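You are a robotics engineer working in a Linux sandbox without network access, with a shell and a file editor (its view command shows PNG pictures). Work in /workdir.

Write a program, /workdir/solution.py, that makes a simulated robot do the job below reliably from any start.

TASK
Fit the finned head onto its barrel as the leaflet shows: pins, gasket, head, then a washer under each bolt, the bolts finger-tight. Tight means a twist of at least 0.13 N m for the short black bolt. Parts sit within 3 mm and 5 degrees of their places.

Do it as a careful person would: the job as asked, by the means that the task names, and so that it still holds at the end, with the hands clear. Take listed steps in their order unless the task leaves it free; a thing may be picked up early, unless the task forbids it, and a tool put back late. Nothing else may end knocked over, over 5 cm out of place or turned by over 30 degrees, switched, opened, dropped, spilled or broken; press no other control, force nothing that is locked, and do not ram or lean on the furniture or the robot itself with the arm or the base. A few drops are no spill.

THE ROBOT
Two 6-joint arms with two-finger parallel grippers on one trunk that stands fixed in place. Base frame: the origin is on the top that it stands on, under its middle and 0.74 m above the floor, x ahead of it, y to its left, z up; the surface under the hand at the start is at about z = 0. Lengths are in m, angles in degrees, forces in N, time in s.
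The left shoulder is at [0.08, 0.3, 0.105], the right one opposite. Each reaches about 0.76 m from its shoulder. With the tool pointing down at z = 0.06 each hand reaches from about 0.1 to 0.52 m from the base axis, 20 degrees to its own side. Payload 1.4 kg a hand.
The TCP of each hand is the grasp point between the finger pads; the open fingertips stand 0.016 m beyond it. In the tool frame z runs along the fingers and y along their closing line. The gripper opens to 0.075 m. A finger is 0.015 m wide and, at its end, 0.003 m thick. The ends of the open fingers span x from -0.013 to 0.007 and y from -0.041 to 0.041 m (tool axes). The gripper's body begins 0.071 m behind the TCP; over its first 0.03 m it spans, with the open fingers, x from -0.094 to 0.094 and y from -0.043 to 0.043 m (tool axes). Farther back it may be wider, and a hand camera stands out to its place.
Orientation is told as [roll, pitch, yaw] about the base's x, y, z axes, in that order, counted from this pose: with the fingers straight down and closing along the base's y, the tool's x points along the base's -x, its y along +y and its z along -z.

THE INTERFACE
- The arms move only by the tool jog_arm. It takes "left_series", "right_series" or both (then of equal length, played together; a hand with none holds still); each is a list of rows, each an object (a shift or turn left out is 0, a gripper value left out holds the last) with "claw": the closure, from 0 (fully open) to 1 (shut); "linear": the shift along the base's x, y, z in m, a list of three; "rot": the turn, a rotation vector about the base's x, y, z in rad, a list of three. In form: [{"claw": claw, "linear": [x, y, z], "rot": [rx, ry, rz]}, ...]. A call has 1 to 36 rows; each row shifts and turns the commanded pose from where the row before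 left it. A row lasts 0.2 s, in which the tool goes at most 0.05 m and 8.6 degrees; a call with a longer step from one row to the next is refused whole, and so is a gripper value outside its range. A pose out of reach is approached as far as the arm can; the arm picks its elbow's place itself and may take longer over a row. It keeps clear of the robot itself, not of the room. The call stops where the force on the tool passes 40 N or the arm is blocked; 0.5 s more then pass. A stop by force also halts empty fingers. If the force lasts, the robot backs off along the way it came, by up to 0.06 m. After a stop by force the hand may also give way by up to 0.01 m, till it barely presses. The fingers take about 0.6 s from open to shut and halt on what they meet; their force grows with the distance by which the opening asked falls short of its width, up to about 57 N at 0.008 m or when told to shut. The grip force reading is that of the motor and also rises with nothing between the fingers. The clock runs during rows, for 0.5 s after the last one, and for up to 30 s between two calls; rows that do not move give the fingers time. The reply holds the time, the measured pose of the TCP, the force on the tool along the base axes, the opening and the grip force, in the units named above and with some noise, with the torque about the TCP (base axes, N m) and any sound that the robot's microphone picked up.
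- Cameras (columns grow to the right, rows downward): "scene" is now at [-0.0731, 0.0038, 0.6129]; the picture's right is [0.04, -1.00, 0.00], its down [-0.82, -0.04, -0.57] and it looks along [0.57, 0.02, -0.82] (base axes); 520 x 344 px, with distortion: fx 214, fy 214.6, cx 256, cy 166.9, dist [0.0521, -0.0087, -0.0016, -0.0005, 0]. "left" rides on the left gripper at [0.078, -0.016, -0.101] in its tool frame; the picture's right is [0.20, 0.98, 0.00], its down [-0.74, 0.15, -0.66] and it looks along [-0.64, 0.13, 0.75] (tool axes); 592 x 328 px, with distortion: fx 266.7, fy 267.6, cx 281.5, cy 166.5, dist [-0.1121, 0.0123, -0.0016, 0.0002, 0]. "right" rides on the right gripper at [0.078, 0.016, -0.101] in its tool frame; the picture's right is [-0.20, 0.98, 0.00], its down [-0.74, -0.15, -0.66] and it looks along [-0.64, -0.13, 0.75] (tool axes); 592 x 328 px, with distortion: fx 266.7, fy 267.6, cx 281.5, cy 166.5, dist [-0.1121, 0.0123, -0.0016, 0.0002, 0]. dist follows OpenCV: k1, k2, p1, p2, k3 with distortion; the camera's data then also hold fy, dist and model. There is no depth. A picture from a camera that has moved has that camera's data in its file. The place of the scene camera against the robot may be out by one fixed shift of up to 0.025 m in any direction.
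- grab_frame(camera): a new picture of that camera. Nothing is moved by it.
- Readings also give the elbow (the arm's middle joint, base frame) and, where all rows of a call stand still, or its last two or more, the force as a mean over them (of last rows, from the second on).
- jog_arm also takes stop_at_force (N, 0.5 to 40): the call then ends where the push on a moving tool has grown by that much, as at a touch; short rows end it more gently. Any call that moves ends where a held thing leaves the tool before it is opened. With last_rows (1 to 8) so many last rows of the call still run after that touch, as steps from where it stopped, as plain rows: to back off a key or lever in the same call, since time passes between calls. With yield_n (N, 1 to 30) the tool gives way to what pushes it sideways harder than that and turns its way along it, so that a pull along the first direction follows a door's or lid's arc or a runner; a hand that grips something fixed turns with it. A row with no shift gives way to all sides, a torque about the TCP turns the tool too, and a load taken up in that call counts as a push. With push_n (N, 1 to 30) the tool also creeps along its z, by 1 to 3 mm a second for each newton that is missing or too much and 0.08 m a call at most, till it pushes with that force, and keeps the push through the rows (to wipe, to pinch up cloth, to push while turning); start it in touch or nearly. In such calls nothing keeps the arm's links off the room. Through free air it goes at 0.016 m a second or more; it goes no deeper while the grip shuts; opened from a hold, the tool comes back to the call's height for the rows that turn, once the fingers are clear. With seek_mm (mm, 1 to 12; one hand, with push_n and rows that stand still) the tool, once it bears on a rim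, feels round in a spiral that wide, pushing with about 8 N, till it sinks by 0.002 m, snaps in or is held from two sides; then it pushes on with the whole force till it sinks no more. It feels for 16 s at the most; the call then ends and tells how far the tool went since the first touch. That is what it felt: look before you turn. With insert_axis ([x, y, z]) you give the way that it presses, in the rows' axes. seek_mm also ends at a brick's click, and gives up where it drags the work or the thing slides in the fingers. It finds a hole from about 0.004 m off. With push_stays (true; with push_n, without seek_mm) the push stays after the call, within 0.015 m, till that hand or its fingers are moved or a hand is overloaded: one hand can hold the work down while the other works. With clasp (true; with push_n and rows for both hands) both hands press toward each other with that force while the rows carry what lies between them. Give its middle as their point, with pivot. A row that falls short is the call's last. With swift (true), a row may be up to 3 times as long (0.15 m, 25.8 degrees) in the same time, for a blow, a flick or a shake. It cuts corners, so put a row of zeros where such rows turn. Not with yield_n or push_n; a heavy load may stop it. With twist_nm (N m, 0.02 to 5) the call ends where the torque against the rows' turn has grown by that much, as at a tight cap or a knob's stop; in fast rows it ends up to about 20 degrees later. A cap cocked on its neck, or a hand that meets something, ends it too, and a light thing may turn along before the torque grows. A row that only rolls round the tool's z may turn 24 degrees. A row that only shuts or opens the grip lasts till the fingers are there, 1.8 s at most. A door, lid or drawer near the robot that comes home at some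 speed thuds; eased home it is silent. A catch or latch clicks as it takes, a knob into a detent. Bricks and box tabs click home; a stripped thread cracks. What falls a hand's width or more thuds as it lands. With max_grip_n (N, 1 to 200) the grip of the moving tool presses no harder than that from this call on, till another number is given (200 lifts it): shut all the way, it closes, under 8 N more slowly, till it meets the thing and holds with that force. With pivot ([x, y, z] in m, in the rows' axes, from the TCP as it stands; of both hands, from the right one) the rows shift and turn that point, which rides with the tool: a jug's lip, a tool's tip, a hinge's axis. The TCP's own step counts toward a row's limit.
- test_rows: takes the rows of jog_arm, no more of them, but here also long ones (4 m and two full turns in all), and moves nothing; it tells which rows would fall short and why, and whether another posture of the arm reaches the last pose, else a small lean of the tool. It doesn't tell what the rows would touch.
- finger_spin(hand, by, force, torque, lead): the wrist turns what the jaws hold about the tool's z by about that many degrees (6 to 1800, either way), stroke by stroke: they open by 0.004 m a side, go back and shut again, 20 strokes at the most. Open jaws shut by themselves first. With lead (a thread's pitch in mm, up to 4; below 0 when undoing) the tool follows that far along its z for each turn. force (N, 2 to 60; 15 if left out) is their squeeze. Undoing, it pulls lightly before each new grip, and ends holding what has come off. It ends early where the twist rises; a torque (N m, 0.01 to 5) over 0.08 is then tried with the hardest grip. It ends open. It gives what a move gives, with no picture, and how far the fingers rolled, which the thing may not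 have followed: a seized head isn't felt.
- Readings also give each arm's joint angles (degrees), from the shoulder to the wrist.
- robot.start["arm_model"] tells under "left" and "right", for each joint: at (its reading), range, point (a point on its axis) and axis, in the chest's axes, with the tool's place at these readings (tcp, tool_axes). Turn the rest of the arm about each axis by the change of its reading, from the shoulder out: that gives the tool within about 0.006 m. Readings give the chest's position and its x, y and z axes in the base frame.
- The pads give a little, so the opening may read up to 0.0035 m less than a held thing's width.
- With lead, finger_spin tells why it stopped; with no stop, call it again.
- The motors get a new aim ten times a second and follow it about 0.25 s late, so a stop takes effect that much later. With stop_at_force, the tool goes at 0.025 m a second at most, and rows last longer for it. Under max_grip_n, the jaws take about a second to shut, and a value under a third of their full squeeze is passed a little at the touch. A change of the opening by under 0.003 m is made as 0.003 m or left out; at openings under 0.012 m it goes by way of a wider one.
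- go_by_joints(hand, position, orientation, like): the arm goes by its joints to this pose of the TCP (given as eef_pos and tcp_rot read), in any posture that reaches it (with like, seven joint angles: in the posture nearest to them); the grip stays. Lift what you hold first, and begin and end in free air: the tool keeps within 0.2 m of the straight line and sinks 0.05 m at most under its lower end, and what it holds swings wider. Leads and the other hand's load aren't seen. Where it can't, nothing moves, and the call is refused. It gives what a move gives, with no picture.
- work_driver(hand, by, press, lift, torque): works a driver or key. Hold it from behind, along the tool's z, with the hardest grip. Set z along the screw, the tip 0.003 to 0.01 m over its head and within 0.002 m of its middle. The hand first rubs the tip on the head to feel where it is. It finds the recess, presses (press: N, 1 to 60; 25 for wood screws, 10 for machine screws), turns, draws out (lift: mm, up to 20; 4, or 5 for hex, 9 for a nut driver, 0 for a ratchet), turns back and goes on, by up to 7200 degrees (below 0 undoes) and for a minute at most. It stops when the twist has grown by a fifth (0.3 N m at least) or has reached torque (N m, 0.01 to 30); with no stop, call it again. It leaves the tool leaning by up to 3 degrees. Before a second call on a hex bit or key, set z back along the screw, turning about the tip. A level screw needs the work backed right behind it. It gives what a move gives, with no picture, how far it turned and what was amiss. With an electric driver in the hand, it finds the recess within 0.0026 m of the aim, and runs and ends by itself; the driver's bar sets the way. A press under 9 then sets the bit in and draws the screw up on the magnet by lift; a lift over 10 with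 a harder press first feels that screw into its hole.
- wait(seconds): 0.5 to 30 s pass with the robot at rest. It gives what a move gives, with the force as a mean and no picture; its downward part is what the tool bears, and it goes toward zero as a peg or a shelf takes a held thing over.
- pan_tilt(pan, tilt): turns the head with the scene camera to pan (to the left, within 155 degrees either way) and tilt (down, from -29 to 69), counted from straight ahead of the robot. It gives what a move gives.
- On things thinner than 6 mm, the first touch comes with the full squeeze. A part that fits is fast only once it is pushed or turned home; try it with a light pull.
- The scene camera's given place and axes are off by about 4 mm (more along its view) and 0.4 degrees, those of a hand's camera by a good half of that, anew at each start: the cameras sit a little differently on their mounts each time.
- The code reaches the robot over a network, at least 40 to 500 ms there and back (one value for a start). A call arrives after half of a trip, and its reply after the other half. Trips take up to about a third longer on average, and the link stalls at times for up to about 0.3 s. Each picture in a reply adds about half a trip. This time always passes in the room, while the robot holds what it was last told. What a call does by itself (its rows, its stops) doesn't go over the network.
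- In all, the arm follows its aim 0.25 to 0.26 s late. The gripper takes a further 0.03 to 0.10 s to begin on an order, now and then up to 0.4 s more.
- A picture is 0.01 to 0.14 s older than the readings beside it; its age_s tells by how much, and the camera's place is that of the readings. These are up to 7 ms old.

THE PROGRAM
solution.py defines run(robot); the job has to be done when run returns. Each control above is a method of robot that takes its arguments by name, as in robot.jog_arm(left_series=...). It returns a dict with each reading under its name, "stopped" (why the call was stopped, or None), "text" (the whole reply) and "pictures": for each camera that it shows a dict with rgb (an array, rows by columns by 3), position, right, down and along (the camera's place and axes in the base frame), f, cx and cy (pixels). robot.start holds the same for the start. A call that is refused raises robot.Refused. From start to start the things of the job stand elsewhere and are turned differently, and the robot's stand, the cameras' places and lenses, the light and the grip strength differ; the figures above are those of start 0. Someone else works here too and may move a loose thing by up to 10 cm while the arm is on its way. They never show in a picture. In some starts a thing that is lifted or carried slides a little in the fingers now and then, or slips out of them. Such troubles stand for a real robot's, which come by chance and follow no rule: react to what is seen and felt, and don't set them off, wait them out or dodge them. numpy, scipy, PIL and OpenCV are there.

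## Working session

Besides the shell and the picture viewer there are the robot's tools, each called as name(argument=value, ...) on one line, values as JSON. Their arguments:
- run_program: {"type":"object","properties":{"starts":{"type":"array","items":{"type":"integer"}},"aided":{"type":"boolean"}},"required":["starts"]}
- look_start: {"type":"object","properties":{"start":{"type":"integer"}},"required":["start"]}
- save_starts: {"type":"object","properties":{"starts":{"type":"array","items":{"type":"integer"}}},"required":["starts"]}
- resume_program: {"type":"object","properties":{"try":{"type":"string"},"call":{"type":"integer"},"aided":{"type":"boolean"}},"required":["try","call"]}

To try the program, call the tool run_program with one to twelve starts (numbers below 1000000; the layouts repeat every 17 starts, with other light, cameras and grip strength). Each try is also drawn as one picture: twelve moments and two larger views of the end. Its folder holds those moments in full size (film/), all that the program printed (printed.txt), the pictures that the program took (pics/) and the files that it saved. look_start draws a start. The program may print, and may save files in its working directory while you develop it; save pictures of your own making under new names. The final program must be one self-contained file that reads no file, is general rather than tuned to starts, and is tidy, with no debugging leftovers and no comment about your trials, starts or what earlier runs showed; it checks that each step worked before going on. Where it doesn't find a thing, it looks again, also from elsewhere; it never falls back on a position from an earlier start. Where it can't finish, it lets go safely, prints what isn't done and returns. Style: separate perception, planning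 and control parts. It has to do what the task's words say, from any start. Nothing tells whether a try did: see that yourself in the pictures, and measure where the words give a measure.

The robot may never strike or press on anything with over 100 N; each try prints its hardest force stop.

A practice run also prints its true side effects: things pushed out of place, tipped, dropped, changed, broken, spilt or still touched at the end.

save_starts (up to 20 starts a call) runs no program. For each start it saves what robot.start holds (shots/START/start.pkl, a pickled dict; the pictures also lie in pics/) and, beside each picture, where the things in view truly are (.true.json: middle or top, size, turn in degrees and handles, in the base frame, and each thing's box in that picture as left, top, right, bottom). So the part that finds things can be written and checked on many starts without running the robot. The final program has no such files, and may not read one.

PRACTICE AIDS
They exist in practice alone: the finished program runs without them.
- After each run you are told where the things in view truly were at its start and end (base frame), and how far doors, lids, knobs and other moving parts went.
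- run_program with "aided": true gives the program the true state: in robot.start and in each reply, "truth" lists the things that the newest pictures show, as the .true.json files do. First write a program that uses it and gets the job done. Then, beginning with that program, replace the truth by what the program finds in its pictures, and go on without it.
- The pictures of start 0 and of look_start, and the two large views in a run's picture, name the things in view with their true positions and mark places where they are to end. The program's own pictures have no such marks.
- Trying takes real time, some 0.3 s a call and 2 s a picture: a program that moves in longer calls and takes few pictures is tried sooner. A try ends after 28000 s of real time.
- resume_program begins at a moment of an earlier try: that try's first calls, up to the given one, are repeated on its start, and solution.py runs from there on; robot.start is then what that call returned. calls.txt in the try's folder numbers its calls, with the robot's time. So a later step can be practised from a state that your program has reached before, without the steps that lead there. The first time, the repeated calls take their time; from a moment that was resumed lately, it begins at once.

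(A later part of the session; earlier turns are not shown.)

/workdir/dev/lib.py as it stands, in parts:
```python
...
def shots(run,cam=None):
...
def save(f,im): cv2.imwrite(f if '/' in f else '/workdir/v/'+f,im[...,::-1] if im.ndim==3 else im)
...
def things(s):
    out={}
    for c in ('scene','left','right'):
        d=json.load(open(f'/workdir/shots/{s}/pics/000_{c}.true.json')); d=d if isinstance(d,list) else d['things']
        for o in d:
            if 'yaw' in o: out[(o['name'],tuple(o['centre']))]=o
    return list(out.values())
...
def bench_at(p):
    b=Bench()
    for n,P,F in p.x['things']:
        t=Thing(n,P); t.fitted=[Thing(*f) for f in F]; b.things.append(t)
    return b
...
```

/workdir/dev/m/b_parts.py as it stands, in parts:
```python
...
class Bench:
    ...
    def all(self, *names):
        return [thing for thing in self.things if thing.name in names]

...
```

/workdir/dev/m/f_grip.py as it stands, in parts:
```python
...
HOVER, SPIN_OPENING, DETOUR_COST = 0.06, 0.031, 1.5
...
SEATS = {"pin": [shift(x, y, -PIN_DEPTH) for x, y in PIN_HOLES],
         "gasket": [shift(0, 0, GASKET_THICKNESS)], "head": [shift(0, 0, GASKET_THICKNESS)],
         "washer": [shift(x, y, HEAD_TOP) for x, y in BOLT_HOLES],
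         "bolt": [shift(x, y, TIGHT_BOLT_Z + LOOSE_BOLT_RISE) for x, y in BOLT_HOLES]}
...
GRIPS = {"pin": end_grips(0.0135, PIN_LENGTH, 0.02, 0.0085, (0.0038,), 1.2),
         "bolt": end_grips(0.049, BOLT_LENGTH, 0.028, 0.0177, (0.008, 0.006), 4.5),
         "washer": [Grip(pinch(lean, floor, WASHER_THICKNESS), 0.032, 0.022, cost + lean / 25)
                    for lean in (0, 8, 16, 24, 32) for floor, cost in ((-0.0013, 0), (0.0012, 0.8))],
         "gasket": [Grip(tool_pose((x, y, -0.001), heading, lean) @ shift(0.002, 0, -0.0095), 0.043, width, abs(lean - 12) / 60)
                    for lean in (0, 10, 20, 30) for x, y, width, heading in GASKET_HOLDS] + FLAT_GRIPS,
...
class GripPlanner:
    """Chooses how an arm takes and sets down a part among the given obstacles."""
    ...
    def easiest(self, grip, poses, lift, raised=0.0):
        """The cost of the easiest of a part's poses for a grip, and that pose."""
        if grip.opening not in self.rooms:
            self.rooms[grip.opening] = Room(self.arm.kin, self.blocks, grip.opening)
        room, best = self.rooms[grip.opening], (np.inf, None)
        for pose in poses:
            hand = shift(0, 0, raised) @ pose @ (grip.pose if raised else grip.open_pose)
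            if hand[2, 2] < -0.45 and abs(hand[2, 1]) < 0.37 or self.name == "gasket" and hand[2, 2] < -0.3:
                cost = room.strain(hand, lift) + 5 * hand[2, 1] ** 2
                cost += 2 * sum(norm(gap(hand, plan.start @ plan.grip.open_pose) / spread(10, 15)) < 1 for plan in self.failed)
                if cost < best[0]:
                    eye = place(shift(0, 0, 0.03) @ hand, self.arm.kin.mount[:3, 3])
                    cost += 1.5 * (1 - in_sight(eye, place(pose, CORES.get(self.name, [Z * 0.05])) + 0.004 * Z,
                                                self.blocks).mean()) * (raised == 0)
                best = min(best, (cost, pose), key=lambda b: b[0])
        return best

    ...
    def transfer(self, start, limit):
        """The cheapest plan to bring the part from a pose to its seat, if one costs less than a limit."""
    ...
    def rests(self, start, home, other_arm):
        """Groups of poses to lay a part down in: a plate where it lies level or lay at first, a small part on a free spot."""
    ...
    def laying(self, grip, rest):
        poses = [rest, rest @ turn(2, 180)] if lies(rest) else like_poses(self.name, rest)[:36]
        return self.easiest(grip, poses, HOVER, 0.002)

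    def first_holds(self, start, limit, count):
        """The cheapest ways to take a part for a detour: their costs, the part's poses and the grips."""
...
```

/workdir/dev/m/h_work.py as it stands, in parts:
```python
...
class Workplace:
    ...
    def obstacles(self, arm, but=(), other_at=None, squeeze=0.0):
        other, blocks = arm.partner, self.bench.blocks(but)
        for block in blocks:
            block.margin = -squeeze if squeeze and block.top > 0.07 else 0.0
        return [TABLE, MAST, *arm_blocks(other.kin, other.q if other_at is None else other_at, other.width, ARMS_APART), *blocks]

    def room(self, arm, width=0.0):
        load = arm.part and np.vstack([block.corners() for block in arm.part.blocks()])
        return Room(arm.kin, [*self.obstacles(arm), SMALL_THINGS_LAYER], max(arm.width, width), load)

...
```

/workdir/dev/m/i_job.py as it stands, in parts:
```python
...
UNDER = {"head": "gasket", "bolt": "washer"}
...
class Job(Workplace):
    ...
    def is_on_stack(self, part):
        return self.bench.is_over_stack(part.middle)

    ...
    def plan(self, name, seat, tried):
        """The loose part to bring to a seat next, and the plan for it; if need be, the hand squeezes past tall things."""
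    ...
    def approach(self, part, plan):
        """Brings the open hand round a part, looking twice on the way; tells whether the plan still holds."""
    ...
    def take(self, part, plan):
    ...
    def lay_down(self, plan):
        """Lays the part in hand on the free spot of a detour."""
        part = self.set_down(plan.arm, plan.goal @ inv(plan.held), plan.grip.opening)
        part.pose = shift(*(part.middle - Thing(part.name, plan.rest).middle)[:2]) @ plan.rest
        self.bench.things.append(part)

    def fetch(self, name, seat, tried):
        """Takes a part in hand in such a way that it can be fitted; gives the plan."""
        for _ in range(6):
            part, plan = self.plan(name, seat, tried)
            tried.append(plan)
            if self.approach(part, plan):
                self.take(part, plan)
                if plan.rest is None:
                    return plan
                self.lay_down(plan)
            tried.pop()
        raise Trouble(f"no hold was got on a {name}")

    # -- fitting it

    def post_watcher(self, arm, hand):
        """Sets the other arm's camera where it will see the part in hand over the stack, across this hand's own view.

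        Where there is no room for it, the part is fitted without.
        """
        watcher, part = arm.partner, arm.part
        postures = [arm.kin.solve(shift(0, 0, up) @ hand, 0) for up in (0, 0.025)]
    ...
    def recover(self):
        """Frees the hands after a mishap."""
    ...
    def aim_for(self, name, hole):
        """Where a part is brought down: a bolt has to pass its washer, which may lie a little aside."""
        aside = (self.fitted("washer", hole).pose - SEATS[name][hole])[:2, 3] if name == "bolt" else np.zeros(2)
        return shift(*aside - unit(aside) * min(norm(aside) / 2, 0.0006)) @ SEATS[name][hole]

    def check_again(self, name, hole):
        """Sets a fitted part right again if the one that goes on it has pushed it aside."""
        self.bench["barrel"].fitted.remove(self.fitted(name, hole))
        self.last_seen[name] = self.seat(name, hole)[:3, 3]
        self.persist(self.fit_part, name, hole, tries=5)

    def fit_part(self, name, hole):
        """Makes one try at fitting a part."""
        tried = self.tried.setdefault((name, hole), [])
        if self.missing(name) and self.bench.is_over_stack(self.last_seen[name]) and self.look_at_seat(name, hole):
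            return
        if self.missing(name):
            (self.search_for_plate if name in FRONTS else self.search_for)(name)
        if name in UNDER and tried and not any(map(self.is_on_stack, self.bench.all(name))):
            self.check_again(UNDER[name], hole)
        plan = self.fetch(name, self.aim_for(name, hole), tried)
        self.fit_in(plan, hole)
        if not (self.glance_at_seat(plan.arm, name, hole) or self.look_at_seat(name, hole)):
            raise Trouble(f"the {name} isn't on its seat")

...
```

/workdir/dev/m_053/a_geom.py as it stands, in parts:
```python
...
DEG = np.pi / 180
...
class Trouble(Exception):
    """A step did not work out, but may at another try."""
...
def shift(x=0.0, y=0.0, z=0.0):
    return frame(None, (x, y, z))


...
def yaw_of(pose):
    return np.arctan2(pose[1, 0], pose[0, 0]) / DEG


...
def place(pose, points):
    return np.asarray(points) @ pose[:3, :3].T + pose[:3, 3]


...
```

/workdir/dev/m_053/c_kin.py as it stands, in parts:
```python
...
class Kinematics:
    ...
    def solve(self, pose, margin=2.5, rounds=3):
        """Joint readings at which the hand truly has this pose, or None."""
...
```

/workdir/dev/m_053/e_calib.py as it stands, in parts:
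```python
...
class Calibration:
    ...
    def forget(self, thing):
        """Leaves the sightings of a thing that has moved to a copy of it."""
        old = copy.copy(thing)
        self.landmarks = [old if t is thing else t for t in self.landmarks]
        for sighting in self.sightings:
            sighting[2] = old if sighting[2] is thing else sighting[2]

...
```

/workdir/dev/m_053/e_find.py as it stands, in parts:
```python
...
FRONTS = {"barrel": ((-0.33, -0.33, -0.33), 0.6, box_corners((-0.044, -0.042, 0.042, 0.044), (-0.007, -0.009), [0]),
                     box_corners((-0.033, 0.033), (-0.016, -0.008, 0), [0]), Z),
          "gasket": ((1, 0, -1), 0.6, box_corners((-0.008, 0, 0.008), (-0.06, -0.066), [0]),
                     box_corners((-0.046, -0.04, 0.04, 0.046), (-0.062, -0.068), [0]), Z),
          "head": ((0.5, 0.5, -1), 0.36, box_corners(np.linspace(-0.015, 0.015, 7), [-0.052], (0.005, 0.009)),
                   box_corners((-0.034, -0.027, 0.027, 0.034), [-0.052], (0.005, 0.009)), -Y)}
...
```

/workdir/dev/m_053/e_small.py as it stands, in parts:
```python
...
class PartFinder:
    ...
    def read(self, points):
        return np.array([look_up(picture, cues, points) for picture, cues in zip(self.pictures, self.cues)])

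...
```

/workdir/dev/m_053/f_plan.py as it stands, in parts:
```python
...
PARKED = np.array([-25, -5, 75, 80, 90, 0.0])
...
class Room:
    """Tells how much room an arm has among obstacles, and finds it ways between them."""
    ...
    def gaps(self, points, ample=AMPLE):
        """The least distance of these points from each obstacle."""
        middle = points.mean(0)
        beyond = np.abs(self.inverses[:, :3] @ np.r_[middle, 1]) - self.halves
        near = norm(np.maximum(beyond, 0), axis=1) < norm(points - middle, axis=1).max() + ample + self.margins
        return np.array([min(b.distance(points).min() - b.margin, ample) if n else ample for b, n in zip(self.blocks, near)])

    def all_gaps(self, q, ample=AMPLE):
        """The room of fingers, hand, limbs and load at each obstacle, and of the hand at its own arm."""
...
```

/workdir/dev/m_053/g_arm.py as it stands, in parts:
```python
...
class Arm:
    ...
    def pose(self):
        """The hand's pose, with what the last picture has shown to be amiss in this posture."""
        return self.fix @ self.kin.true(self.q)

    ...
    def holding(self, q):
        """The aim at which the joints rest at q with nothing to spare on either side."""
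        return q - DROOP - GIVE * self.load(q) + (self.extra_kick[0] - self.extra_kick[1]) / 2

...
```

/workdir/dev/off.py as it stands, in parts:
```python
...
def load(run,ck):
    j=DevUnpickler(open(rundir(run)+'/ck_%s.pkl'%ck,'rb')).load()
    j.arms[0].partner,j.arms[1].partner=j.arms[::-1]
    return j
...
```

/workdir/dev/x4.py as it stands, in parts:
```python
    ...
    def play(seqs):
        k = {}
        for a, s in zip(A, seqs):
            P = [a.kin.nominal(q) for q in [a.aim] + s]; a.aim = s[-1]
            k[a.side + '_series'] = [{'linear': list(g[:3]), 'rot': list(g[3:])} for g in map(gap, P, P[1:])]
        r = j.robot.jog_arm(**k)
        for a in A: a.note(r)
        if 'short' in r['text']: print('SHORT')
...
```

```bash
cd /workdir/dev; cat off.py; cat > p15.py <<'E'
exec(open('off.py').read())
run='059_start177'
S={p.n:p for p in shots(run)}
print(sorted(S))
j=load('058_start177','s3'); p=S[max(S)]; j.bench=bench_at(p); part=j.bench['head']
print([ (t.name,(t.pose[:3,3]*1e3).round()) for t in j.bench.things])
print(part.pose)
for sq in (0,0.0035):
  for arm in j.arms:
    pl=GripPlanner(arm,'head',j.bench['barrel'].pose@SEATS['head'][0],j.obstacles(arm,[part],PARKED,sq),[])
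    T=pl.first_holds(part.pose,25,40)
    print(arm.side,sq,len(T),[(round(c,1),round(np.arcsin(-(f@g.pose)[2,0])/DEG), round(yaw_of(g.pose))) for c,f,g in T])
    R=list(pl.rests(part.pose,j.homes['head'],arm)); print(' rests',len(R))
    for r in R: print('   ',round(yaw_of(r[0])),[round(pl.laying(g,r[0])[0],1) for c,f,g in T][:12], [ (lambda o:o and round(o.cost,1))(GripPlanner(a,'head',j.bench['barrel'].pose@SEATS['head'][0],j.obstacles(a,[part],PARKED,sq),[]).transfer(r[0],25)) for a in j.arms])
E
python3 p15.py
```

```text
# offline access to checkpoints
exec(open('/workdir/dev/lib.py').read())
_say=say
exec(open('/workdir/dev/harness.py').read())
def say(*a): print('  ',*a)
def dev_miss(p): return ''
def load(run,ck):
    j=DevUnpickler(open(rundir(run)+'/ck_%s.pkl'%ck,'rb')).load()
    j.arms[0].partner,j.arms[1].partner=j.arms[::-1]
    return j
def state(j,run,n):
    x=[l[3] for l in log(run)[1:] if l[3]['n']==n][0]
    for a in j.arms: a.reading=x[a.side][0].copy(); a.play=np.zeros(6); a.width=x[a.side][2]
    return x
[238, 240, 243, 246, 248, 250, 252, 254, 256, 258, 260, 262, 264, 266, 268, 271, 273, 275, 277, 279, 281, 283, 285, 287, 289, 291, 293, 295, 297, 299, 301, 303, 305, 307, 309]
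[('barrel', array([275.,  73.,  90.])), ('gasket board', array([267., 304.,  -0.])), ('bolt board', array([ 265., -192.,    0.])), ('leaflet', array([520.,  21.,   0.])), ('washer', array([ 268., -301.,   16.])), ('washer', array([ 207., -300.,   16.])), ('washer', array([ 268., -250.,   16.])), ('washer', array([ 208., -250.,   16.])), ('bolt', array([ 339., -221.,    7.])), ('bolt', array([332., -85.,  12.])), ('bolt', array([ 283., -335.,    4.])), ('bolt', array([ 389., -133.,    5.])), ('head', array([267., -10.,  63.]))]
[[ 0.8  -0.59 -0.11  0.27]
 [ 0.23  0.47 -0.85 -0.01]
 [ 0.56  0.66  0.51  0.06]
 [ 0.    0.    0.    1.  ]]
left 0 0 []
 rests 12
    117 [] [np.float64(0.6), np.float64(0.5)]
    -153 [] [None, None]
    27 [] [np.float64(0.2), np.float64(0.4)]
    177 [] [None, np.float64(1.1)]
    57 [] [np.float64(0.3), np.float64(0.4)]
    -123 [] [np.float64(0.4), np.float64(0.6)]
    -3 [] [np.float64(0.2), np.float64(0.4)]
    147 [] [None, np.float64(0.6)]
    87 [] [np.float64(0.4), np.float64(0.4)]
    -93 [] [np.float64(0.3), np.float64(0.5)]
    -33 [] [np.float64(0.2), np.float64(0.4)]
    -63 [] [np.float64(0.2), np.float64(0.5)]
right 0 0 []
 rests 12
    117 [] [np.float64(0.6), np.float64(0.5)]
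    -153 [] [None, None]
    27 [] [np.float64(0.2), np.float64(0.4)]
    177 [] [None, np.float64(1.1)]
    57 [] [np.float64(0.3), np.float64(0.4)]
    -123 [] [np.float64(0.4), np.float64(0.6)]
    -3 [] [np.float64(0.2), np.float64(0.4)]
    147 [] [None, np.float64(0.6)]
    87 [] [np.float64(0.4), np.float64(0.4)]
    -93 [] [np.float64(0.3), np.float64(0.5)]
    -33 [] [np.float64(0.2), np.float64(0.4)]
    -63 [] [np.float64(0.2), np.float64(0.5)]
left 0.0035 0 []
 rests 12
    117 [] [np.float64(0.6), np.float64(0.5)]
    -153 [] [None, None]
    27 [] [np.float64(0.2), np.float64(0.4)]
    177 [] [None, np.float64(1.1)]
    57 [] [np.float64(0.3), np.float64(0.4)]
    -123 [] [np.float64(0.4), np.float64(0.6)]
    -3 [] [np.float64(0.2), np.float64(0.4)]
    147 [] [None, np.float64(0.6)]
    87 [] [np.float64(0.4), np.float64(0.4)]
    -93 [] [np.float64(0.3), np.float64(0.5)]
    -33 [] [np.float64(0.2), np.float64(0.4)]
    -63 [] [np.float64(0.2), np.float64(0.5)]
right 0.0035 0 []
 rests 12
    117 [] [np.float64(0.6), np.float64(0.5)]
    -153 [] [None, None]
    27 [] [np.float64(0.2), np.float64(0.4)]
    177 [] [None, np.float64(1.1)]
    57 [] [np.float64(0.3), np.float64(0.4)]
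    -123 [] [np.float64(0.4), np.float64(0.6)]
    -3 [] [np.float64(0.2), np.float64(0.4)]
    147 [] [None, np.float64(0.6)]
    87 [] [np.float64(0.4), np.float64(0.4)]
    -93 [] [np.float64(0.3), np.float64(0.5)]
    -33 [] [np.float64(0.2), np.float64(0.4)]
    -63 [] [np.float64(0.2), np.float64(0.5)]
```

```bash
cd /workdir/dev; cat > p15.py <<'E'
exec(open('off.py').read())
run='059_start177'
S={p.n:p for p in shots(run)}
j=load('058_start177','s3'); p=S[max(S)]; j.bench=bench_at(p); part=j.bench['head']
for arm in j.arms:
    blocks=j.obstacles(arm,[part],PARKED,0); room=Room(arm.kin,blocks,0.044)
    for g in GRIPS['head']:
        hand=part.pose@g.pose
        if hand[2,2]>-0.3 or abs(hand[2,1])>0.7: continue
        f=np.minimum(*[room.gaps(place(shift(0,0,up)@hand,room.fingers),0.005) for up in (0,0.008)])
        q,ab=arm.kin.solve(hand,4,1),arm.kin.solve(shift(0,0,HOVER)@hand,3,1)
        r=room.all_gaps(q,0.02)[len(blocks):] if q is not None else np.array([np.nan])
        print(arm.side,'lean',round(np.arccos(-g.pose[2,2])/DEG),'hd',round(yaw_of(g.pose)),'zz %.2f zy %.2f'%(hand[2,2],hand[2,1]),'f %.1f'%(f.min()*1e3),q if q is None else q.round(),ab is not None,'rest %.1f'%(r.min()*1e3), divmod(int(r.argmin()),len(blocks)))
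E
python3 p15.py
```

```text
left lean 5 hd 180 zz -0.46 zy 0.66 f 5.0 None False rest nan (0, 0)
left lean 5 hd -165 zz -0.45 zy 0.49 f 5.0 None False rest nan (0, 0)
left lean 5 hd -150 zz -0.44 zy 0.29 f 5.0 None False rest nan (0, 0)
left lean 5 hd -135 zz -0.43 zy 0.07 f 5.0 None False rest nan (0, 0)
left lean 5 hd -120 zz -0.44 zy -0.15 f 5.0 None False rest nan (0, 0)
left lean 5 hd -105 zz -0.44 zy -0.37 f 5.0 None False rest nan (0, 0)
left lean 5 hd -90 zz -0.45 zy -0.56 f 5.0 None False rest nan (0, 0)
left lean 5 hd 0 zz -0.56 zy -0.66 f 5.0 None False rest nan (0, 0)
left lean 5 hd 15 zz -0.57 zy -0.49 f 5.0 None False rest nan (0, 0)
left lean 5 hd 30 zz -0.58 zy -0.29 f 5.0 None False rest nan (0, 0)
left lean 5 hd 45 zz -0.58 zy -0.07 f 5.0 None False rest nan (0, 0)
left lean 5 hd 60 zz -0.58 zy 0.15 f 5.0 None False rest nan (0, 0)
left lean 5 hd 75 zz -0.58 zy 0.37 f 5.0 None False rest nan (0, 0)
left lean 5 hd 90 zz -0.57 zy 0.56 f 5.0 None False rest nan (0, 0)
left lean 15 hd 180 zz -0.35 zy 0.66 f 5.0 None False rest nan (0, 0)
left lean 15 hd -165 zz -0.31 zy 0.49 f 5.0 None False rest nan (0, 0)
left lean 15 hd -90 zz -0.32 zy -0.56 f 5.0 None False rest nan (0, 0)
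left lean 15 hd 0 zz -0.64 zy -0.66 f 5.0 None False rest nan (0, 0)
left lean 15 hd 15 zz -0.68 zy -0.49 f 5.0 None False rest nan (0, 0)
left lean 15 hd 30 zz -0.70 zy -0.29 f 5.0 None False rest nan (0, 0)
left lean 15 hd 45 zz -0.72 zy -0.07 f 5.0 None False rest nan (0, 0)
left lean 15 hd 60 zz -0.71 zy 0.15 f 5.0 None False rest nan (0, 0)
left lean 15 hd 75 zz -0.70 zy 0.37 f 5.0 None False rest nan (0, 0)
left lean 15 hd 90 zz -0.66 zy 0.56 f 5.0 None False rest nan (0, 0)
left lean 25 hd 0 zz -0.70 zy -0.66 f 5.0 None False rest nan (0, 0)
left lean 25 hd 15 zz -0.76 zy -0.49 f 5.0 None False rest nan (0, 0)
left lean 25 hd 30 zz -0.81 zy -0.29 f 5.0 None False rest nan (0, 0)
left lean 25 hd 45 zz -0.83 zy -0.07 f 5.0 None False rest nan (0, 0)
left lean 25 hd 60 zz -0.82 zy 0.15 f 5.0 None False rest nan (0, 0)
left lean 25 hd 75 zz -0.79 zy 0.37 f 5.0 None False rest nan (0, 0)
left lean 25 hd 90 zz -0.74 zy 0.56 f 5.0 None False rest nan (0, 0)
left lean 33 hd 0 zz -0.73 zy -0.66 f 5.0 None False rest nan (0, 0)
left lean 33 hd 15 zz -0.81 zy -0.49 f 5.0 None False rest nan (0, 0)
left lean 33 hd 30 zz -0.87 zy -0.29 f 5.0 None False rest nan (0, 0)
left lean 33 hd 45 zz -0.90 zy -0.07 f 5.0 None False rest nan (0, 0)
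left lean 33 hd 60 zz -0.89 zy 0.15 f 5.0 None False rest nan (0, 0)
left lean 33 hd 75 zz -0.85 zy 0.37 f 5.0 None False rest nan (0, 0)
left lean 33 hd 90 zz -0.79 zy 0.56 f 5.0 None False rest nan (0, 0)
right lean 5 hd 180 zz -0.46 zy 0.66 f 5.0 [ 27. -19. 149.  -6.  44.  23.] True rest 20.0 (0, 0)
right lean 5 hd -165 zz -0.45 zy 0.49 f 5.0 [ 28. -20. 149.  -5.  44.   9.] True rest 20.0 (0, 0)
right lean 5 hd -150 zz -0.44 zy 0.29 f 5.0 [ 30. -22. 149.  -5.  44.  -4.] True rest 20.0 (0, 0)
right lean 5 hd -135 zz -0.43 zy 0.07 f 5.0 [ 31. -23. 150.  -4.  43. -18.] True rest 20.0 (0, 0)
right lean 5 hd -120 zz -0.44 zy -0.15 f 5.0 [ 32. -25. 151.  -3.  43. -33.] True rest 20.0 (0, 0)
right lean 5 hd -105 zz -0.44 zy -0.37 f 5.0 [ 33. -26. 152.  -2.  43. -48.] True rest 20.0 (0, 0)
right lean 5 hd -90 zz -0.45 zy -0.56 f 5.0 [ 34. -28. 153.  -1.  43. -63.] True rest 17.3 (0, 32)
right lean 5 hd 0 zz -0.56 zy -0.66 f 5.0 None False rest nan (0, 0)
right lean 5 hd 15 zz -0.57 zy -0.49 f 5.0 None False rest nan (0, 0)
right lean 5 hd 30 zz -0.58 zy -0.29 f 5.0 None False rest nan (0, 0)
right lean 5 hd 45 zz -0.58 zy -0.07 f 5.0 None False rest nan (0, 0)
right lean 5 hd 60 zz -0.58 zy 0.15 f 5.0 None False rest nan (0, 0)
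right lean 5 hd 75 zz -0.58 zy 0.37 f 5.0 None False rest nan (0, 0)
right lean 5 hd 90 zz -0.57 zy 0.56 f 5.0 [ 23. -16. 153.  -2.  45. 103.] True rest 20.0 (0, 0)
right lean 15 hd 180 zz -0.35 zy 0.66 f 5.0 [ 28. -24. 159. -24.  49.  32.] True rest 20.0 (0, 0)
right lean 15 hd -165 zz -0.31 zy 0.49 f 5.0 [ 28. -24. 160. -26.  45.  19.] True rest 20.0 (0, 0)
right lean 15 hd -90 zz -0.32 zy -0.56 f 5.0 [ 27. -23. 155.  -9.  28. -66.] True rest -4.2 (0, 23)
right lean 15 hd 0 zz -0.64 zy -0.66 f 5.0 None False rest nan (0, 0)
right lean 15 hd 15 zz -0.68 zy -0.49 f 5.0 None False rest nan (0, 0)
right lean 15 hd 30 zz -0.70 zy -0.29 f 5.0 None False rest nan (0, 0)
right lean 15 hd 45 zz -0.72 zy -0.07 f 5.0 None False rest nan (0, 0)
right lean 15 hd 60 zz -0.71 zy 0.15 f 5.0 None False rest nan (0, 0)
right lean 15 hd 75 zz -0.70 zy 0.37 f 5.0 None False rest nan (0, 0)
right lean 15 hd 90 zz -0.66 zy 0.56 f 5.0 [ 29. -23. 152.   6.  58. 107.] True rest 20.0 (0, 0)
right lean 25 hd 0 zz -0.70 zy -0.66 f 5.0 None False rest nan (0, 0)
right lean 25 hd 15 zz -0.76 zy -0.49 f 5.0 None False rest nan (0, 0)
right lean 25 hd 30 zz -0.81 zy -0.29 f 5.0 None False rest nan (0, 0)
right lean 25 hd 45 zz -0.83 zy -0.07 f 5.0 None False rest nan (0, 0)
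right lean 25 hd 60 zz -0.82 zy 0.15 f 5.0 None False rest nan (0, 0)
right lean 25 hd 75 zz -0.79 zy 0.37 f 5.0 None False rest nan (0, 0)
right lean 25 hd 90 zz -0.74 zy 0.56 f 5.0 [ 36. -27. 149.  13.  73. 112.] True rest 20.0 (0, 0)
right lean 33 hd 0 zz -0.73 zy -0.66 f 5.0 None False rest nan (0, 0)
right lean 33 hd 15 zz -0.81 zy -0.49 f 5.0 None False rest nan (0, 0)
right lean 33 hd 30 zz -0.87 zy -0.29 f 5.0 None False rest nan (0, 0)
right lean 33 hd 45 zz -0.90 zy -0.07 f 5.0 None False rest nan (0, 0)
right lean 33 hd 60 zz -0.89 zy 0.15 f 5.0 None False rest nan (0, 0)
right lean 33 hd 75 zz -0.85 zy 0.37 f 5.0 None False rest nan (0, 0)
right lean 33 hd 90 zz -0.79 zy 0.56 f 5.0 None False rest nan (0, 0)
```

```bash
cd /workdir/dev; python3 - <<'E'
p='m/f_grip.py'; s=open(p).read()
old='''            if hand[2, 2] < -0.45 and abs(hand[2, 1]) < 0.37 or self.name == "gasket" and hand[2, 2] < -0.3:
'''
new='''            if hand[2, 2] < (-0.3 if self.name in FRONTS else -0.45) and (abs(hand[2, 1]) < 0.37 or self.name == "gasket"):
'''
assert old in s
open(p,'w').write(s.replace(old,new))
E
cat > res2.sh <<'E'
#!/bin/bash
# res2.sh RUN STEP NAME "x,y,z" LAST : resume after a drop in step STEP
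./res.sh $1 $2 $5 "DEV['allow'] = 6
    j.tried['$3', 0] = [j.plan('$3', SEATS['$3'][0], [])[1]]
    for a in j.arms: a.reading = None; a.read(j.robot.start); a.play[:] = 0; a.fix = np.eye(4); a.aim = a.holding(a.reading); a.aim_known = False; a.is_shut = a.width < .004
    g = j.bench['$3']; j.bench.things.remove(g); j.calibration.forget(g); j.last_seen['$3'] = np.array([$4]); j.recover()"
E
./res2.sh 058_start177 3 head "0.26,0.0,0.15" 4
```

```text
058_start177
[232 544s c51] CHECKPOINT s3 call 232
```

resume_program(try="058_start177", call=249, aided=true)

```text
start 177: the program ran to its end; ended at 986 s after 148 calls; force stops 0; side effects: none; picture: runs/060_start177/film.png
truly, at the start (base frame, m): finned cylinder barrel middle [0.277, 0.073, 0.045], turned 18.0 degrees; locating pin middle [0.185, 0.234, 0.02], turned 34.0 degrees; locating pin middle [0.328, 0.415, 0.012], turned -12.0 degrees; copper head gasket middle [0.269, 0.339, 0.023], turned -90.0 degrees; finned cylinder head middle [0.187, -0.126, 0.036], turned 117.0 degrees; thick washer middle [0.213, -0.247, 0.018], turned -90.0 degrees; thick washer middle [0.213, -0.297, 0.018], turned -90.0 degrees; thick washer middle [0.273, -0.247, 0.018], turned -90.0 degrees; thick washer middle [0.273, -0.297, 0.018], turned -90.0 degrees; short black bolt middle [0.308, -0.094, 0.016], turned 76.0 degrees; short black bolt middle [0.404, -0.102, 0.008], turned 161.0 degrees; short black bolt middle [0.343, -0.216, 0.037], turned -90.0 degrees; short black bolt middle [0.264, -0.346, 0.008], turned -44.0 degrees; gasket board middle [0.268, 0.304, 0.011], turned -90.0 degrees; bolt board middle [0.268, -0.191, 0.019], turned -90.0 degrees; leaflet middle [0.521, 0.027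, 0.133], turned -87.0 degrees
truly, at the end (base frame, m): finned cylinder barrel middle [0.277, 0.073, 0.045], turned 18.0 degrees; locating pin middle [0.238, 0.052, 0.09], turned -26.0 degrees; locating pin middle [0.32, 0.079, 0.09], turned -56.0 degrees; copper head gasket middle [0.28, 0.062, 0.091], turned 18.0 degrees; finned cylinder head middle [0.312, -0.036, 0.055], turned 22.0 degrees; thick washer middle [0.213, -0.247, 0.018], turned -90.0 degrees; thick washer middle [0.213, -0.297, 0.018], turned -90.0 degrees; thick washer middle [0.273, -0.247, 0.018], turned -90.0 degrees; thick washer middle [0.273, -0.297, 0.018], turned -90.0 degrees; short black bolt middle [0.308, -0.094, 0.016], turned 76.0 degrees; short black bolt middle [0.404, -0.102, 0.008], turned 161.0 degrees; short black bolt middle [0.343, -0.216, 0.037], turned -90.0 degrees; short black bolt middle [0.264, -0.346, 0.008], turned -44.0 degrees; gasket board middle [0.268, 0.304, 0.011], turned -90.0 degrees; bolt board middle [0.268, -0.191, 0.019], turned -90.0 degrees; white wiping cloth middle [0.204, -0.623, 0.018], its own corners [[0.245, -0.707, 0.001], [0.168, -0.67, 0.001], [0.157, -0.623, 0.001], [0.24, -0.493, 0.001]], 30% lying open
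```

```bash
cd /workdir/dev; cut -c1-200 ../runs/060_start177/out.txt
```

```text
[232 0s c1] PLAN head right cost 0.5  at [ 182.6  -127.03   35.77] tilt 15 -> 15
[233 592s c1] ===== 3 head 0
[243 618s c2]    register 3 345 score 0.46 [ 0.91 -0.53 -0.69 -0.08  0.16  0.11]
[243 618s c10]    aslant 0.66 0.63 paint 0.98 tilt 59.5 [265.69 -10.45  65.34] {vs true [-0.7  0.7  2.7] tilt 59}
[246 640s c11] barrel score 0.37 shown 0.78 [ 0.24  0.39 -3.39 -0.41  0.2   0.37]
[249 651s c13]    view merit 2.66 sight [ 0.13 -0.07 -0.12]
[251 656s c13]    view merit 4.63 sight [ 0.01 -0.19 -0.14]
[251 656s c13]    inspect gasket score 0.44 shown 0.98 [ 0.16 -0.61 -1.65 -0.72 -0.38 -0.06] {vs true [-11.4  -0.1 -12.5] tilt 16}
[251 656s c13]    copper 0.49
[257 671s c14]    register 4 275 score 0.56 [ 0.7   0.11 -0.51 -0.07  0.27  0.12]
[257 671s c14]    register 4 186 score 0.66 [-0.34 -1.44 -1.12  0.08  0.06  0.16]
[257 671s c16]    aslant 0.72 0.49 paint 0.94 tilt 15.2 [286.89  71.59 105.83] {vs true [0.2 0.3 0.1] tilt 16}
[259 678s c17] head score 0.37 shown 0.62 [ 0.8  -1.34 -0.85 -0.06  0.29  0.02]
[259 678s c17] PLAN gasket right cost 1.1  at [287.88  71.01 105.61] tilt 25 -> 10
[262 692s c17]    look gasket score 0.91 shown 0.95 [-1.    0.63  0.74  1.49  0.16  0.01]
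[264 695s c17]    look gasket score 0.85 shown 0.93 [-0.01  0.15  0.2   0.04 -0.12  0.05]
[266 700s c17]    at grip [ 0.12 -0.42  0.    0.1   0.22 -0.42] F [0.8 0.6 0.6]
[267 702s c17]    gripped 0.0293
[270 712s c19]    view merit 0.80 sight [ 0.12 -0.29 -0.09]
[273 715s c19]    own fit 0.76 0.79 [ 0.15 -3.1   0.35  0.69 -0.22 -2.33]
[273 715s c19]    measure gasket score 0.72 shown 0.58 [-0.92 -0.03 -0.36 -0.12  0.27  0.08] {vs true [-0.1 -0.6  0.4] tilt 1}
[278 722s c19]    own fit 0.77 0.77 [-0.2  -0.15  0.1   0.04 -0.06 -0.01]
[278 722s c19]    measure gasket score 0.83 shown 0.67 [-0.14  0.65 -0.48 -0.06  0.28 -0.01] {vs true [-0.5  0.2  0.1] tilt 1}
[278 722s c19]    miss [-0.2  -0.7   0.27 -0.73 -0.73  0.44] {vs true [-0.5  0.2  0.1] tilt 1}
[281 724s c19]    own fit 0.78 0.77 [-0.04 -0.01  0.    0.08 -0.01  0.08]
[281 724s c19]    measure gasket score 0.84 shown 0.67 [-0.17  0.38 -0.32 -0.15  0.37  0.08] {vs true [-0.7  0.2  0.1] tilt 1}
[281 724s c19]    miss [ 0.1   0.34  0.31 -0.46 -0.86 -0.1 ] {vs true [-0.7  0.2  0.1] tilt 1}
[282 728s c19]    lowered to 5.3 F [-0.5 -1.9  2.1] [-0.29 -1.03] 0.029
[287 734s c19]    inspect gasket score 0.84 shown 0.83 [-0.75 -0.    0.71  0.05  0.23 -0.47] {vs true [-0.4  0.5  0.7] tilt 0}
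[287 734s c19]    copper 0.92
[287 734s c20] PLAN head right cost 3.1 detour at [262.91 -34.73  78.53] tilt 64 -> 5
[289 741s c20]    look head score 0.22 shown 0.41 [-28.84   6.71  -8.7    1.18   9.66   6.98]
trying again, because a head isn't where it was
   at [('persist', 2845), ('fit_part', 2763), ('fetch', 2502), ('approach', 2421)]
[296 764s c23]    aslant 0.23 0.41 paint 0.81 tilt 15.7 [319.76 129.57 -17.96] {vs true [ 10.  173.9 -45.9] tilt 83}
trying again, because the head isn't found
   at [('persist', 2845), ('fit_part', 2760), ('search_for_plate', 2195)]
trying again, because the head isn't found
   at [('persist', 2845), ('fit_part', 2760), ('search_for_plate', 2195)]
trying again, because the head isn't found
   at [('persist', 2845), ('fit_part', 2760), ('search_for_plate', 2195)]
trying again, because the head isn't found
   at [('persist', 2845), ('fit_part', 2760), ('search_for_plate', 2195)]
trying again, because the head isn't found
   at [('persist', 2845), ('fit_part', 2760), ('search_for_plate', 2195)]
trying again, because the head isn't found
   at [('persist', 2845), ('fit_part', 2760), ('search_for_plate', 2195)]
Traceback (most recent call last):
  File "solution.py", line 2845, in persist
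    return step(*arguments)
  File "solution.py", line 2760, in fit_part
    (self.search_for_plate if name in FRONTS else self.search_for)(name)
    ~~~~~~~~~~~~~~~~~~~~~~~~~~~~~~~~~~~~~~~~~~~~~~~~~~~~~~~~~~~~~~^^^^^^
  File "solution.py", line 2195, in search_for_plate
    raise Trouble(f"the {name} isn't found")
<run_path>.Trouble: the head isn't found

During handling of the above exception, another exception occurred:

Traceback (most recent call last):
  File "solution.py", line 2946, in dev_run
    try: body(job)
         ~~~~^^^^^
  File "solution.py", line 3007, in body
    dev_steps(j, 3, 4)
    ~~~~~~~~~^^^^^^^^^
  File "solution.py", line 2997, in dev_steps
    else: j.persist(j.fit_part, n, k, tries=10)
          ~~~~~~~~~^^^^^^^^^^^^^^^^^^^^^^^^^^^^
  File "solution.py", line 2850, in persist
    dev_retry(True)  # DEV
    ~~~~~~~~~^^^^^^
  File "solution.py", line 2971, in dev_retry
    assert DEV['retries'] <= DEV.get('allow', 4), 'too many retries'
           ^^^^^^^^^^^^^^^^^^^^^^^^^^^^^^^^^^^^^
AssertionError: too many retries
[380 985s c86] end; real 449 s
```

```bash
cd /workdir/dev; rm -f ../v/a.png; ls ../runs/060_start177/pics | grep png | sed -n 1,60p | tr '\n' ' '; python3 - <<'E'
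import glob,os
from PIL import Image, ImageDraw
F=[f for f in sorted(glob.glob('../runs/060_start177/pics/*.png')) if 275<=int(os.path.basename(f).split('_')[0])<=310][:12]
o=Image.new('RGB',(592*3,328*4))
for k,f in enumerate(F):
    i=Image.open(f).convert('RGB'); ImageDraw.Draw(i).text((5,5),os.path.basename(f),fill=(255,255,0)); o.paste(i,(592*(k%3),328*(k//3)))
o.save('../v/a.png')
E
```

```text
299_left.png 301_left.png 304_left.png 308_right.png 311_left.png 313_left.png 315_left.png 317_left.png 320_left.png 322_left.png 325_right.png 327_right.png 334_left.png 336_right.png 337_left.png 341_right.png 342_left.png 344_right.png 345_left.png 350_right.png 351_left.png 353_right.png 357_right.png 359_right.png 361_right.png 364_scene.png 366_scene.png 368_scene.png 370_scene.png 372_right.png 374_right.png 376_right.png 379_scene.png 381_scene.png 383_scene.png 385_scene.png 387_right.png 389_right.png 391_right.png 394_scene.png 396_scene.png 398_scene.png 400_scene.png 402_right.png 404_right.png 406_right.png 409_scene.png 411_scene.png 413_scene.png 415_scene.png 417_right.png 419_right.png 421_right.png 424_scene.png 426_scene.png 428_scene.png 430_scene.png 432_right.png 434_right.png 436_right.png 
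```

View /workdir/v/a.png

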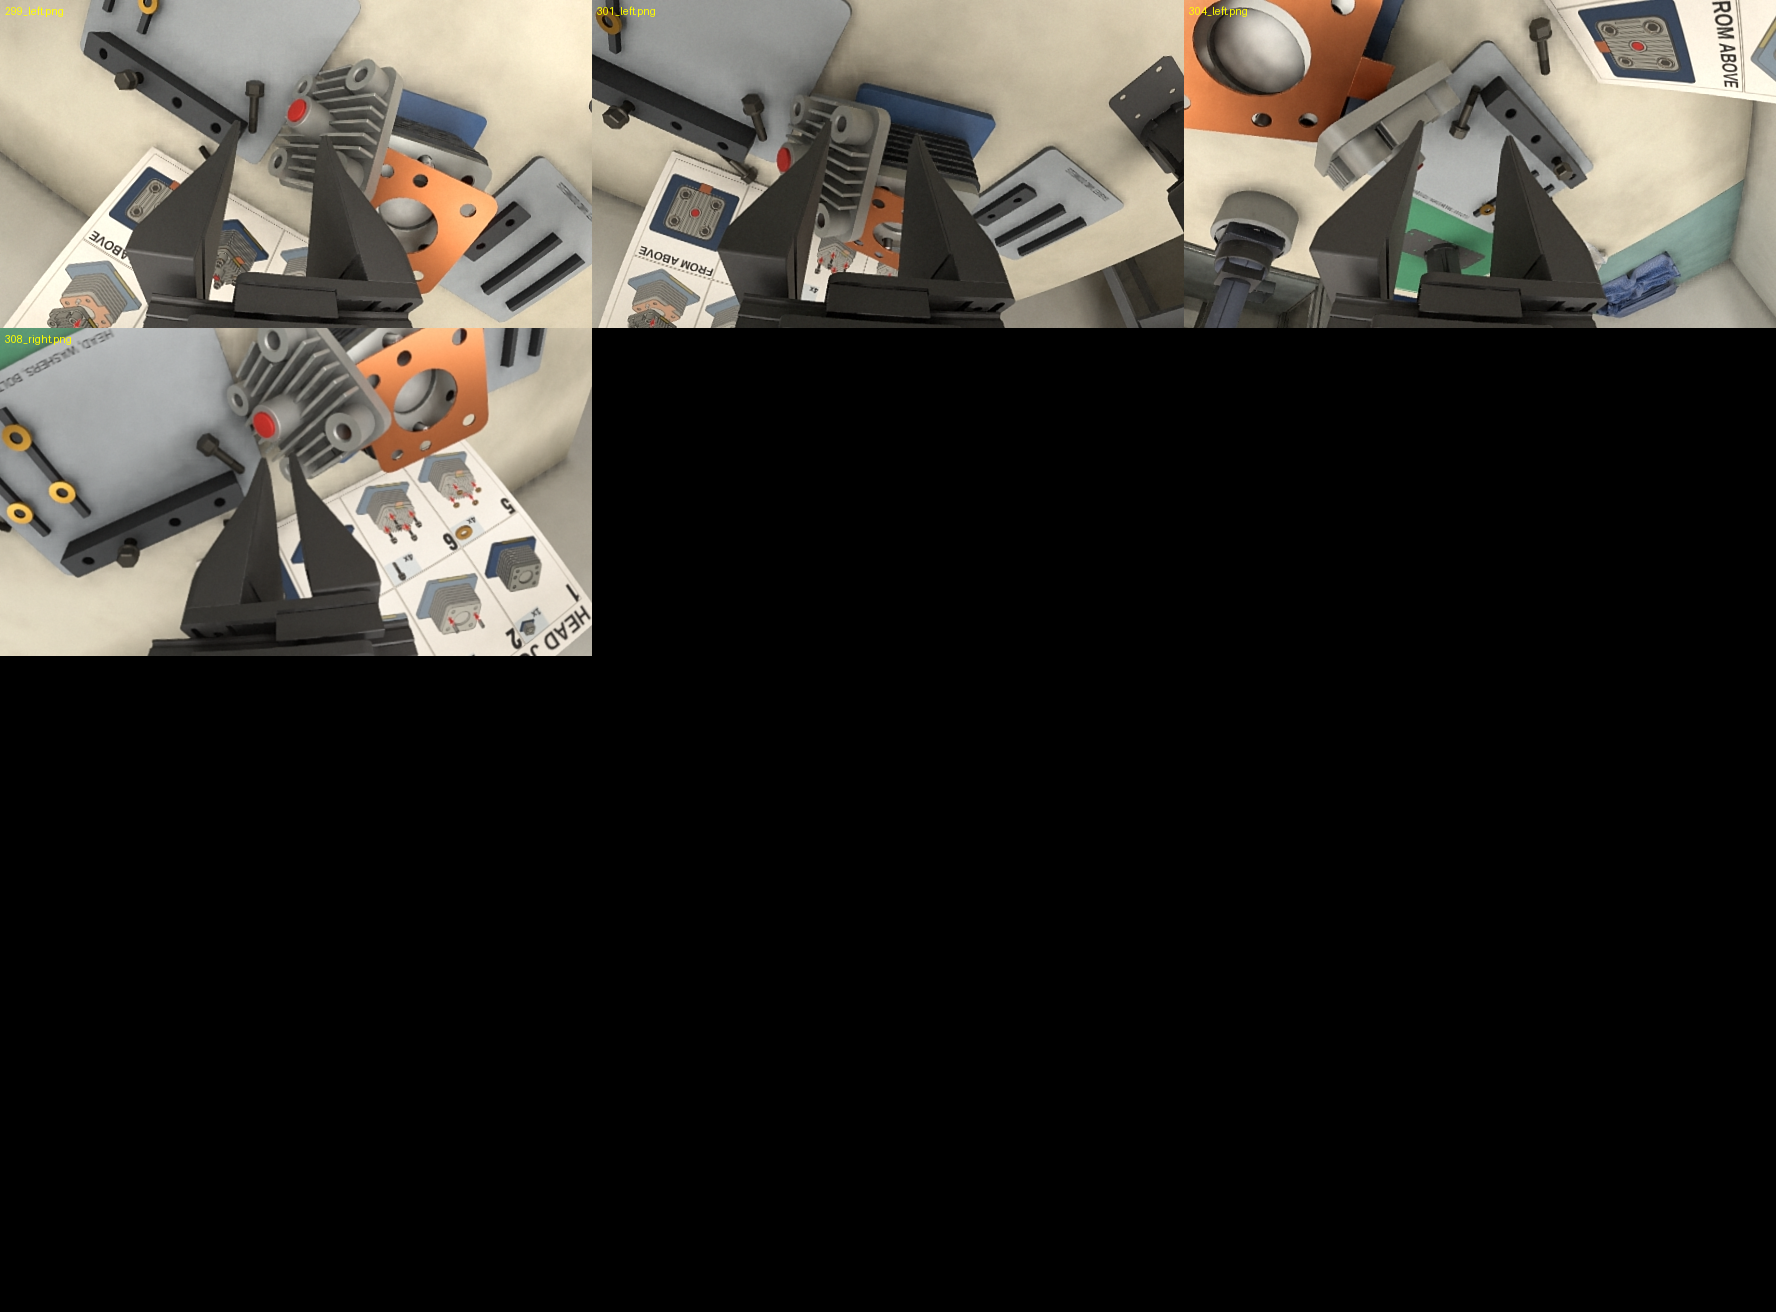

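```bash
cd /workdir/dev; python3 - <<'E'
p='m/i_job.py'; s=open(p).read()
old=s[s.index("    def fetch(self, name, seat, tried):"):s.index("    # -- fitting it")]
new='''    def fetch(self, name, hole, tried):
        """Takes a part in hand in such a way that it can be fitted; gives the plan.

        After a mishap, what goes under the part is checked first, as soon as the part lies clear of it.
        """
        in_doubt = name in UNDER and bool(tried)
        for _ in range(6):
            part, plan = self.plan(name, self.aim_for(name, hole), tried)
            if in_doubt and plan.rest is None and not self.is_on_stack(part):
                in_doubt = False
                self.check_again(UNDER[name], hole)
                part, plan = self.plan(name, self.aim_for(name, hole), tried)
            tried.append(plan)
            if self.approach(part, plan):
                self.take(part, plan)
                if plan.rest is None:
                    return plan
                self.lay_down(plan)
            tried.pop()
        raise Trouble(f"no hold was got on a {name}")

'''
s=s.replace(old,new)
old='''        if name in UNDER and tried and not any(map(self.is_on_stack, self.bench.all(name))):
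            self.check_again(UNDER[name], hole)
        plan = self.fetch(name, self.aim_for(name, hole), tried)
'''
assert old in s
s=s.replace(old,'''        plan = self.fetch(name, hole, tried)
''')
open(p,'w').write(s)
E
grep -n "fetch(" m/*.py harness.py x2*.py x11.py; ./res2.sh 058_start177 3 head "0.26,0.0,0.15" 4
```

```text
m/i_job.py:165:    def fetch(self, name, hole, tried):
m/i_job.py:437:        plan = self.fetch(name, hole, tried)
058_start177
[232 544s c51] CHECKPOINT s3 call 232
```

resume_program(try="058_start177", call=249, aided=true)

```text
start 177: the program ran to its end; ended at 850 s after 110 calls; force stops 0; side effects: none; picture: runs/061_start177/film.png
truly, at the start (base frame, m): finned cylinder barrel middle [0.277, 0.073, 0.045], turned 18.0 degrees; locating pin middle [0.185, 0.234, 0.02], turned 34.0 degrees; locating pin middle [0.328, 0.415, 0.012], turned -12.0 degrees; copper head gasket middle [0.269, 0.339, 0.023], turned -90.0 degrees; finned cylinder head middle [0.187, -0.126, 0.036], turned 117.0 degrees; thick washer middle [0.213, -0.247, 0.018], turned -90.0 degrees; thick washer middle [0.213, -0.297, 0.018], turned -90.0 degrees; thick washer middle [0.273, -0.247, 0.018], turned -90.0 degrees; thick washer middle [0.273, -0.297, 0.018], turned -90.0 degrees; short black bolt middle [0.308, -0.094, 0.016], turned 76.0 degrees; short black bolt middle [0.404, -0.102, 0.008], turned 161.0 degrees; short black bolt middle [0.343, -0.216, 0.037], turned -90.0 degrees; short black bolt middle [0.264, -0.346, 0.008], turned -44.0 degrees; gasket board middle [0.268, 0.304, 0.011], turned -90.0 degrees; bolt board middle [0.268, -0.191, 0.019], turned -90.0 degrees; leaflet middle [0.521, 0.027,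 0.133], turned -87.0 degrees
truly, at the end (base frame, m): finned cylinder barrel middle [0.277, 0.073, 0.045], turned 18.0 degrees; copper head gasket middle [0.28, 0.062, 0.091], turned 18.0 degrees; finned cylinder head middle [0.277, 0.072, 0.12], turned 18.0 degrees; thick washer middle [0.213, -0.247, 0.018], turned -90.0 degrees; thick washer middle [0.213, -0.297, 0.018], turned -90.0 degrees; thick washer middle [0.273, -0.247, 0.018], turned -90.0 degrees; thick washer middle [0.273, -0.297, 0.018], turned -90.0 degrees; short black bolt middle [0.308, -0.094, 0.016], turned 76.0 degrees; short black bolt middle [0.404, -0.102, 0.008], turned 161.0 degrees; short black bolt middle [0.343, -0.216, 0.037], turned -90.0 degrees; short black bolt middle [0.264, -0.346, 0.008], turned -44.0 degrees; bolt board middle [0.268, -0.191, 0.019], turned -90.0 degrees; leaflet middle [0.521, 0.027, 0.133], turned -87.0 degrees; gasket board middle [0.268, 0.304, 0.011], turned -90.0 degrees
```

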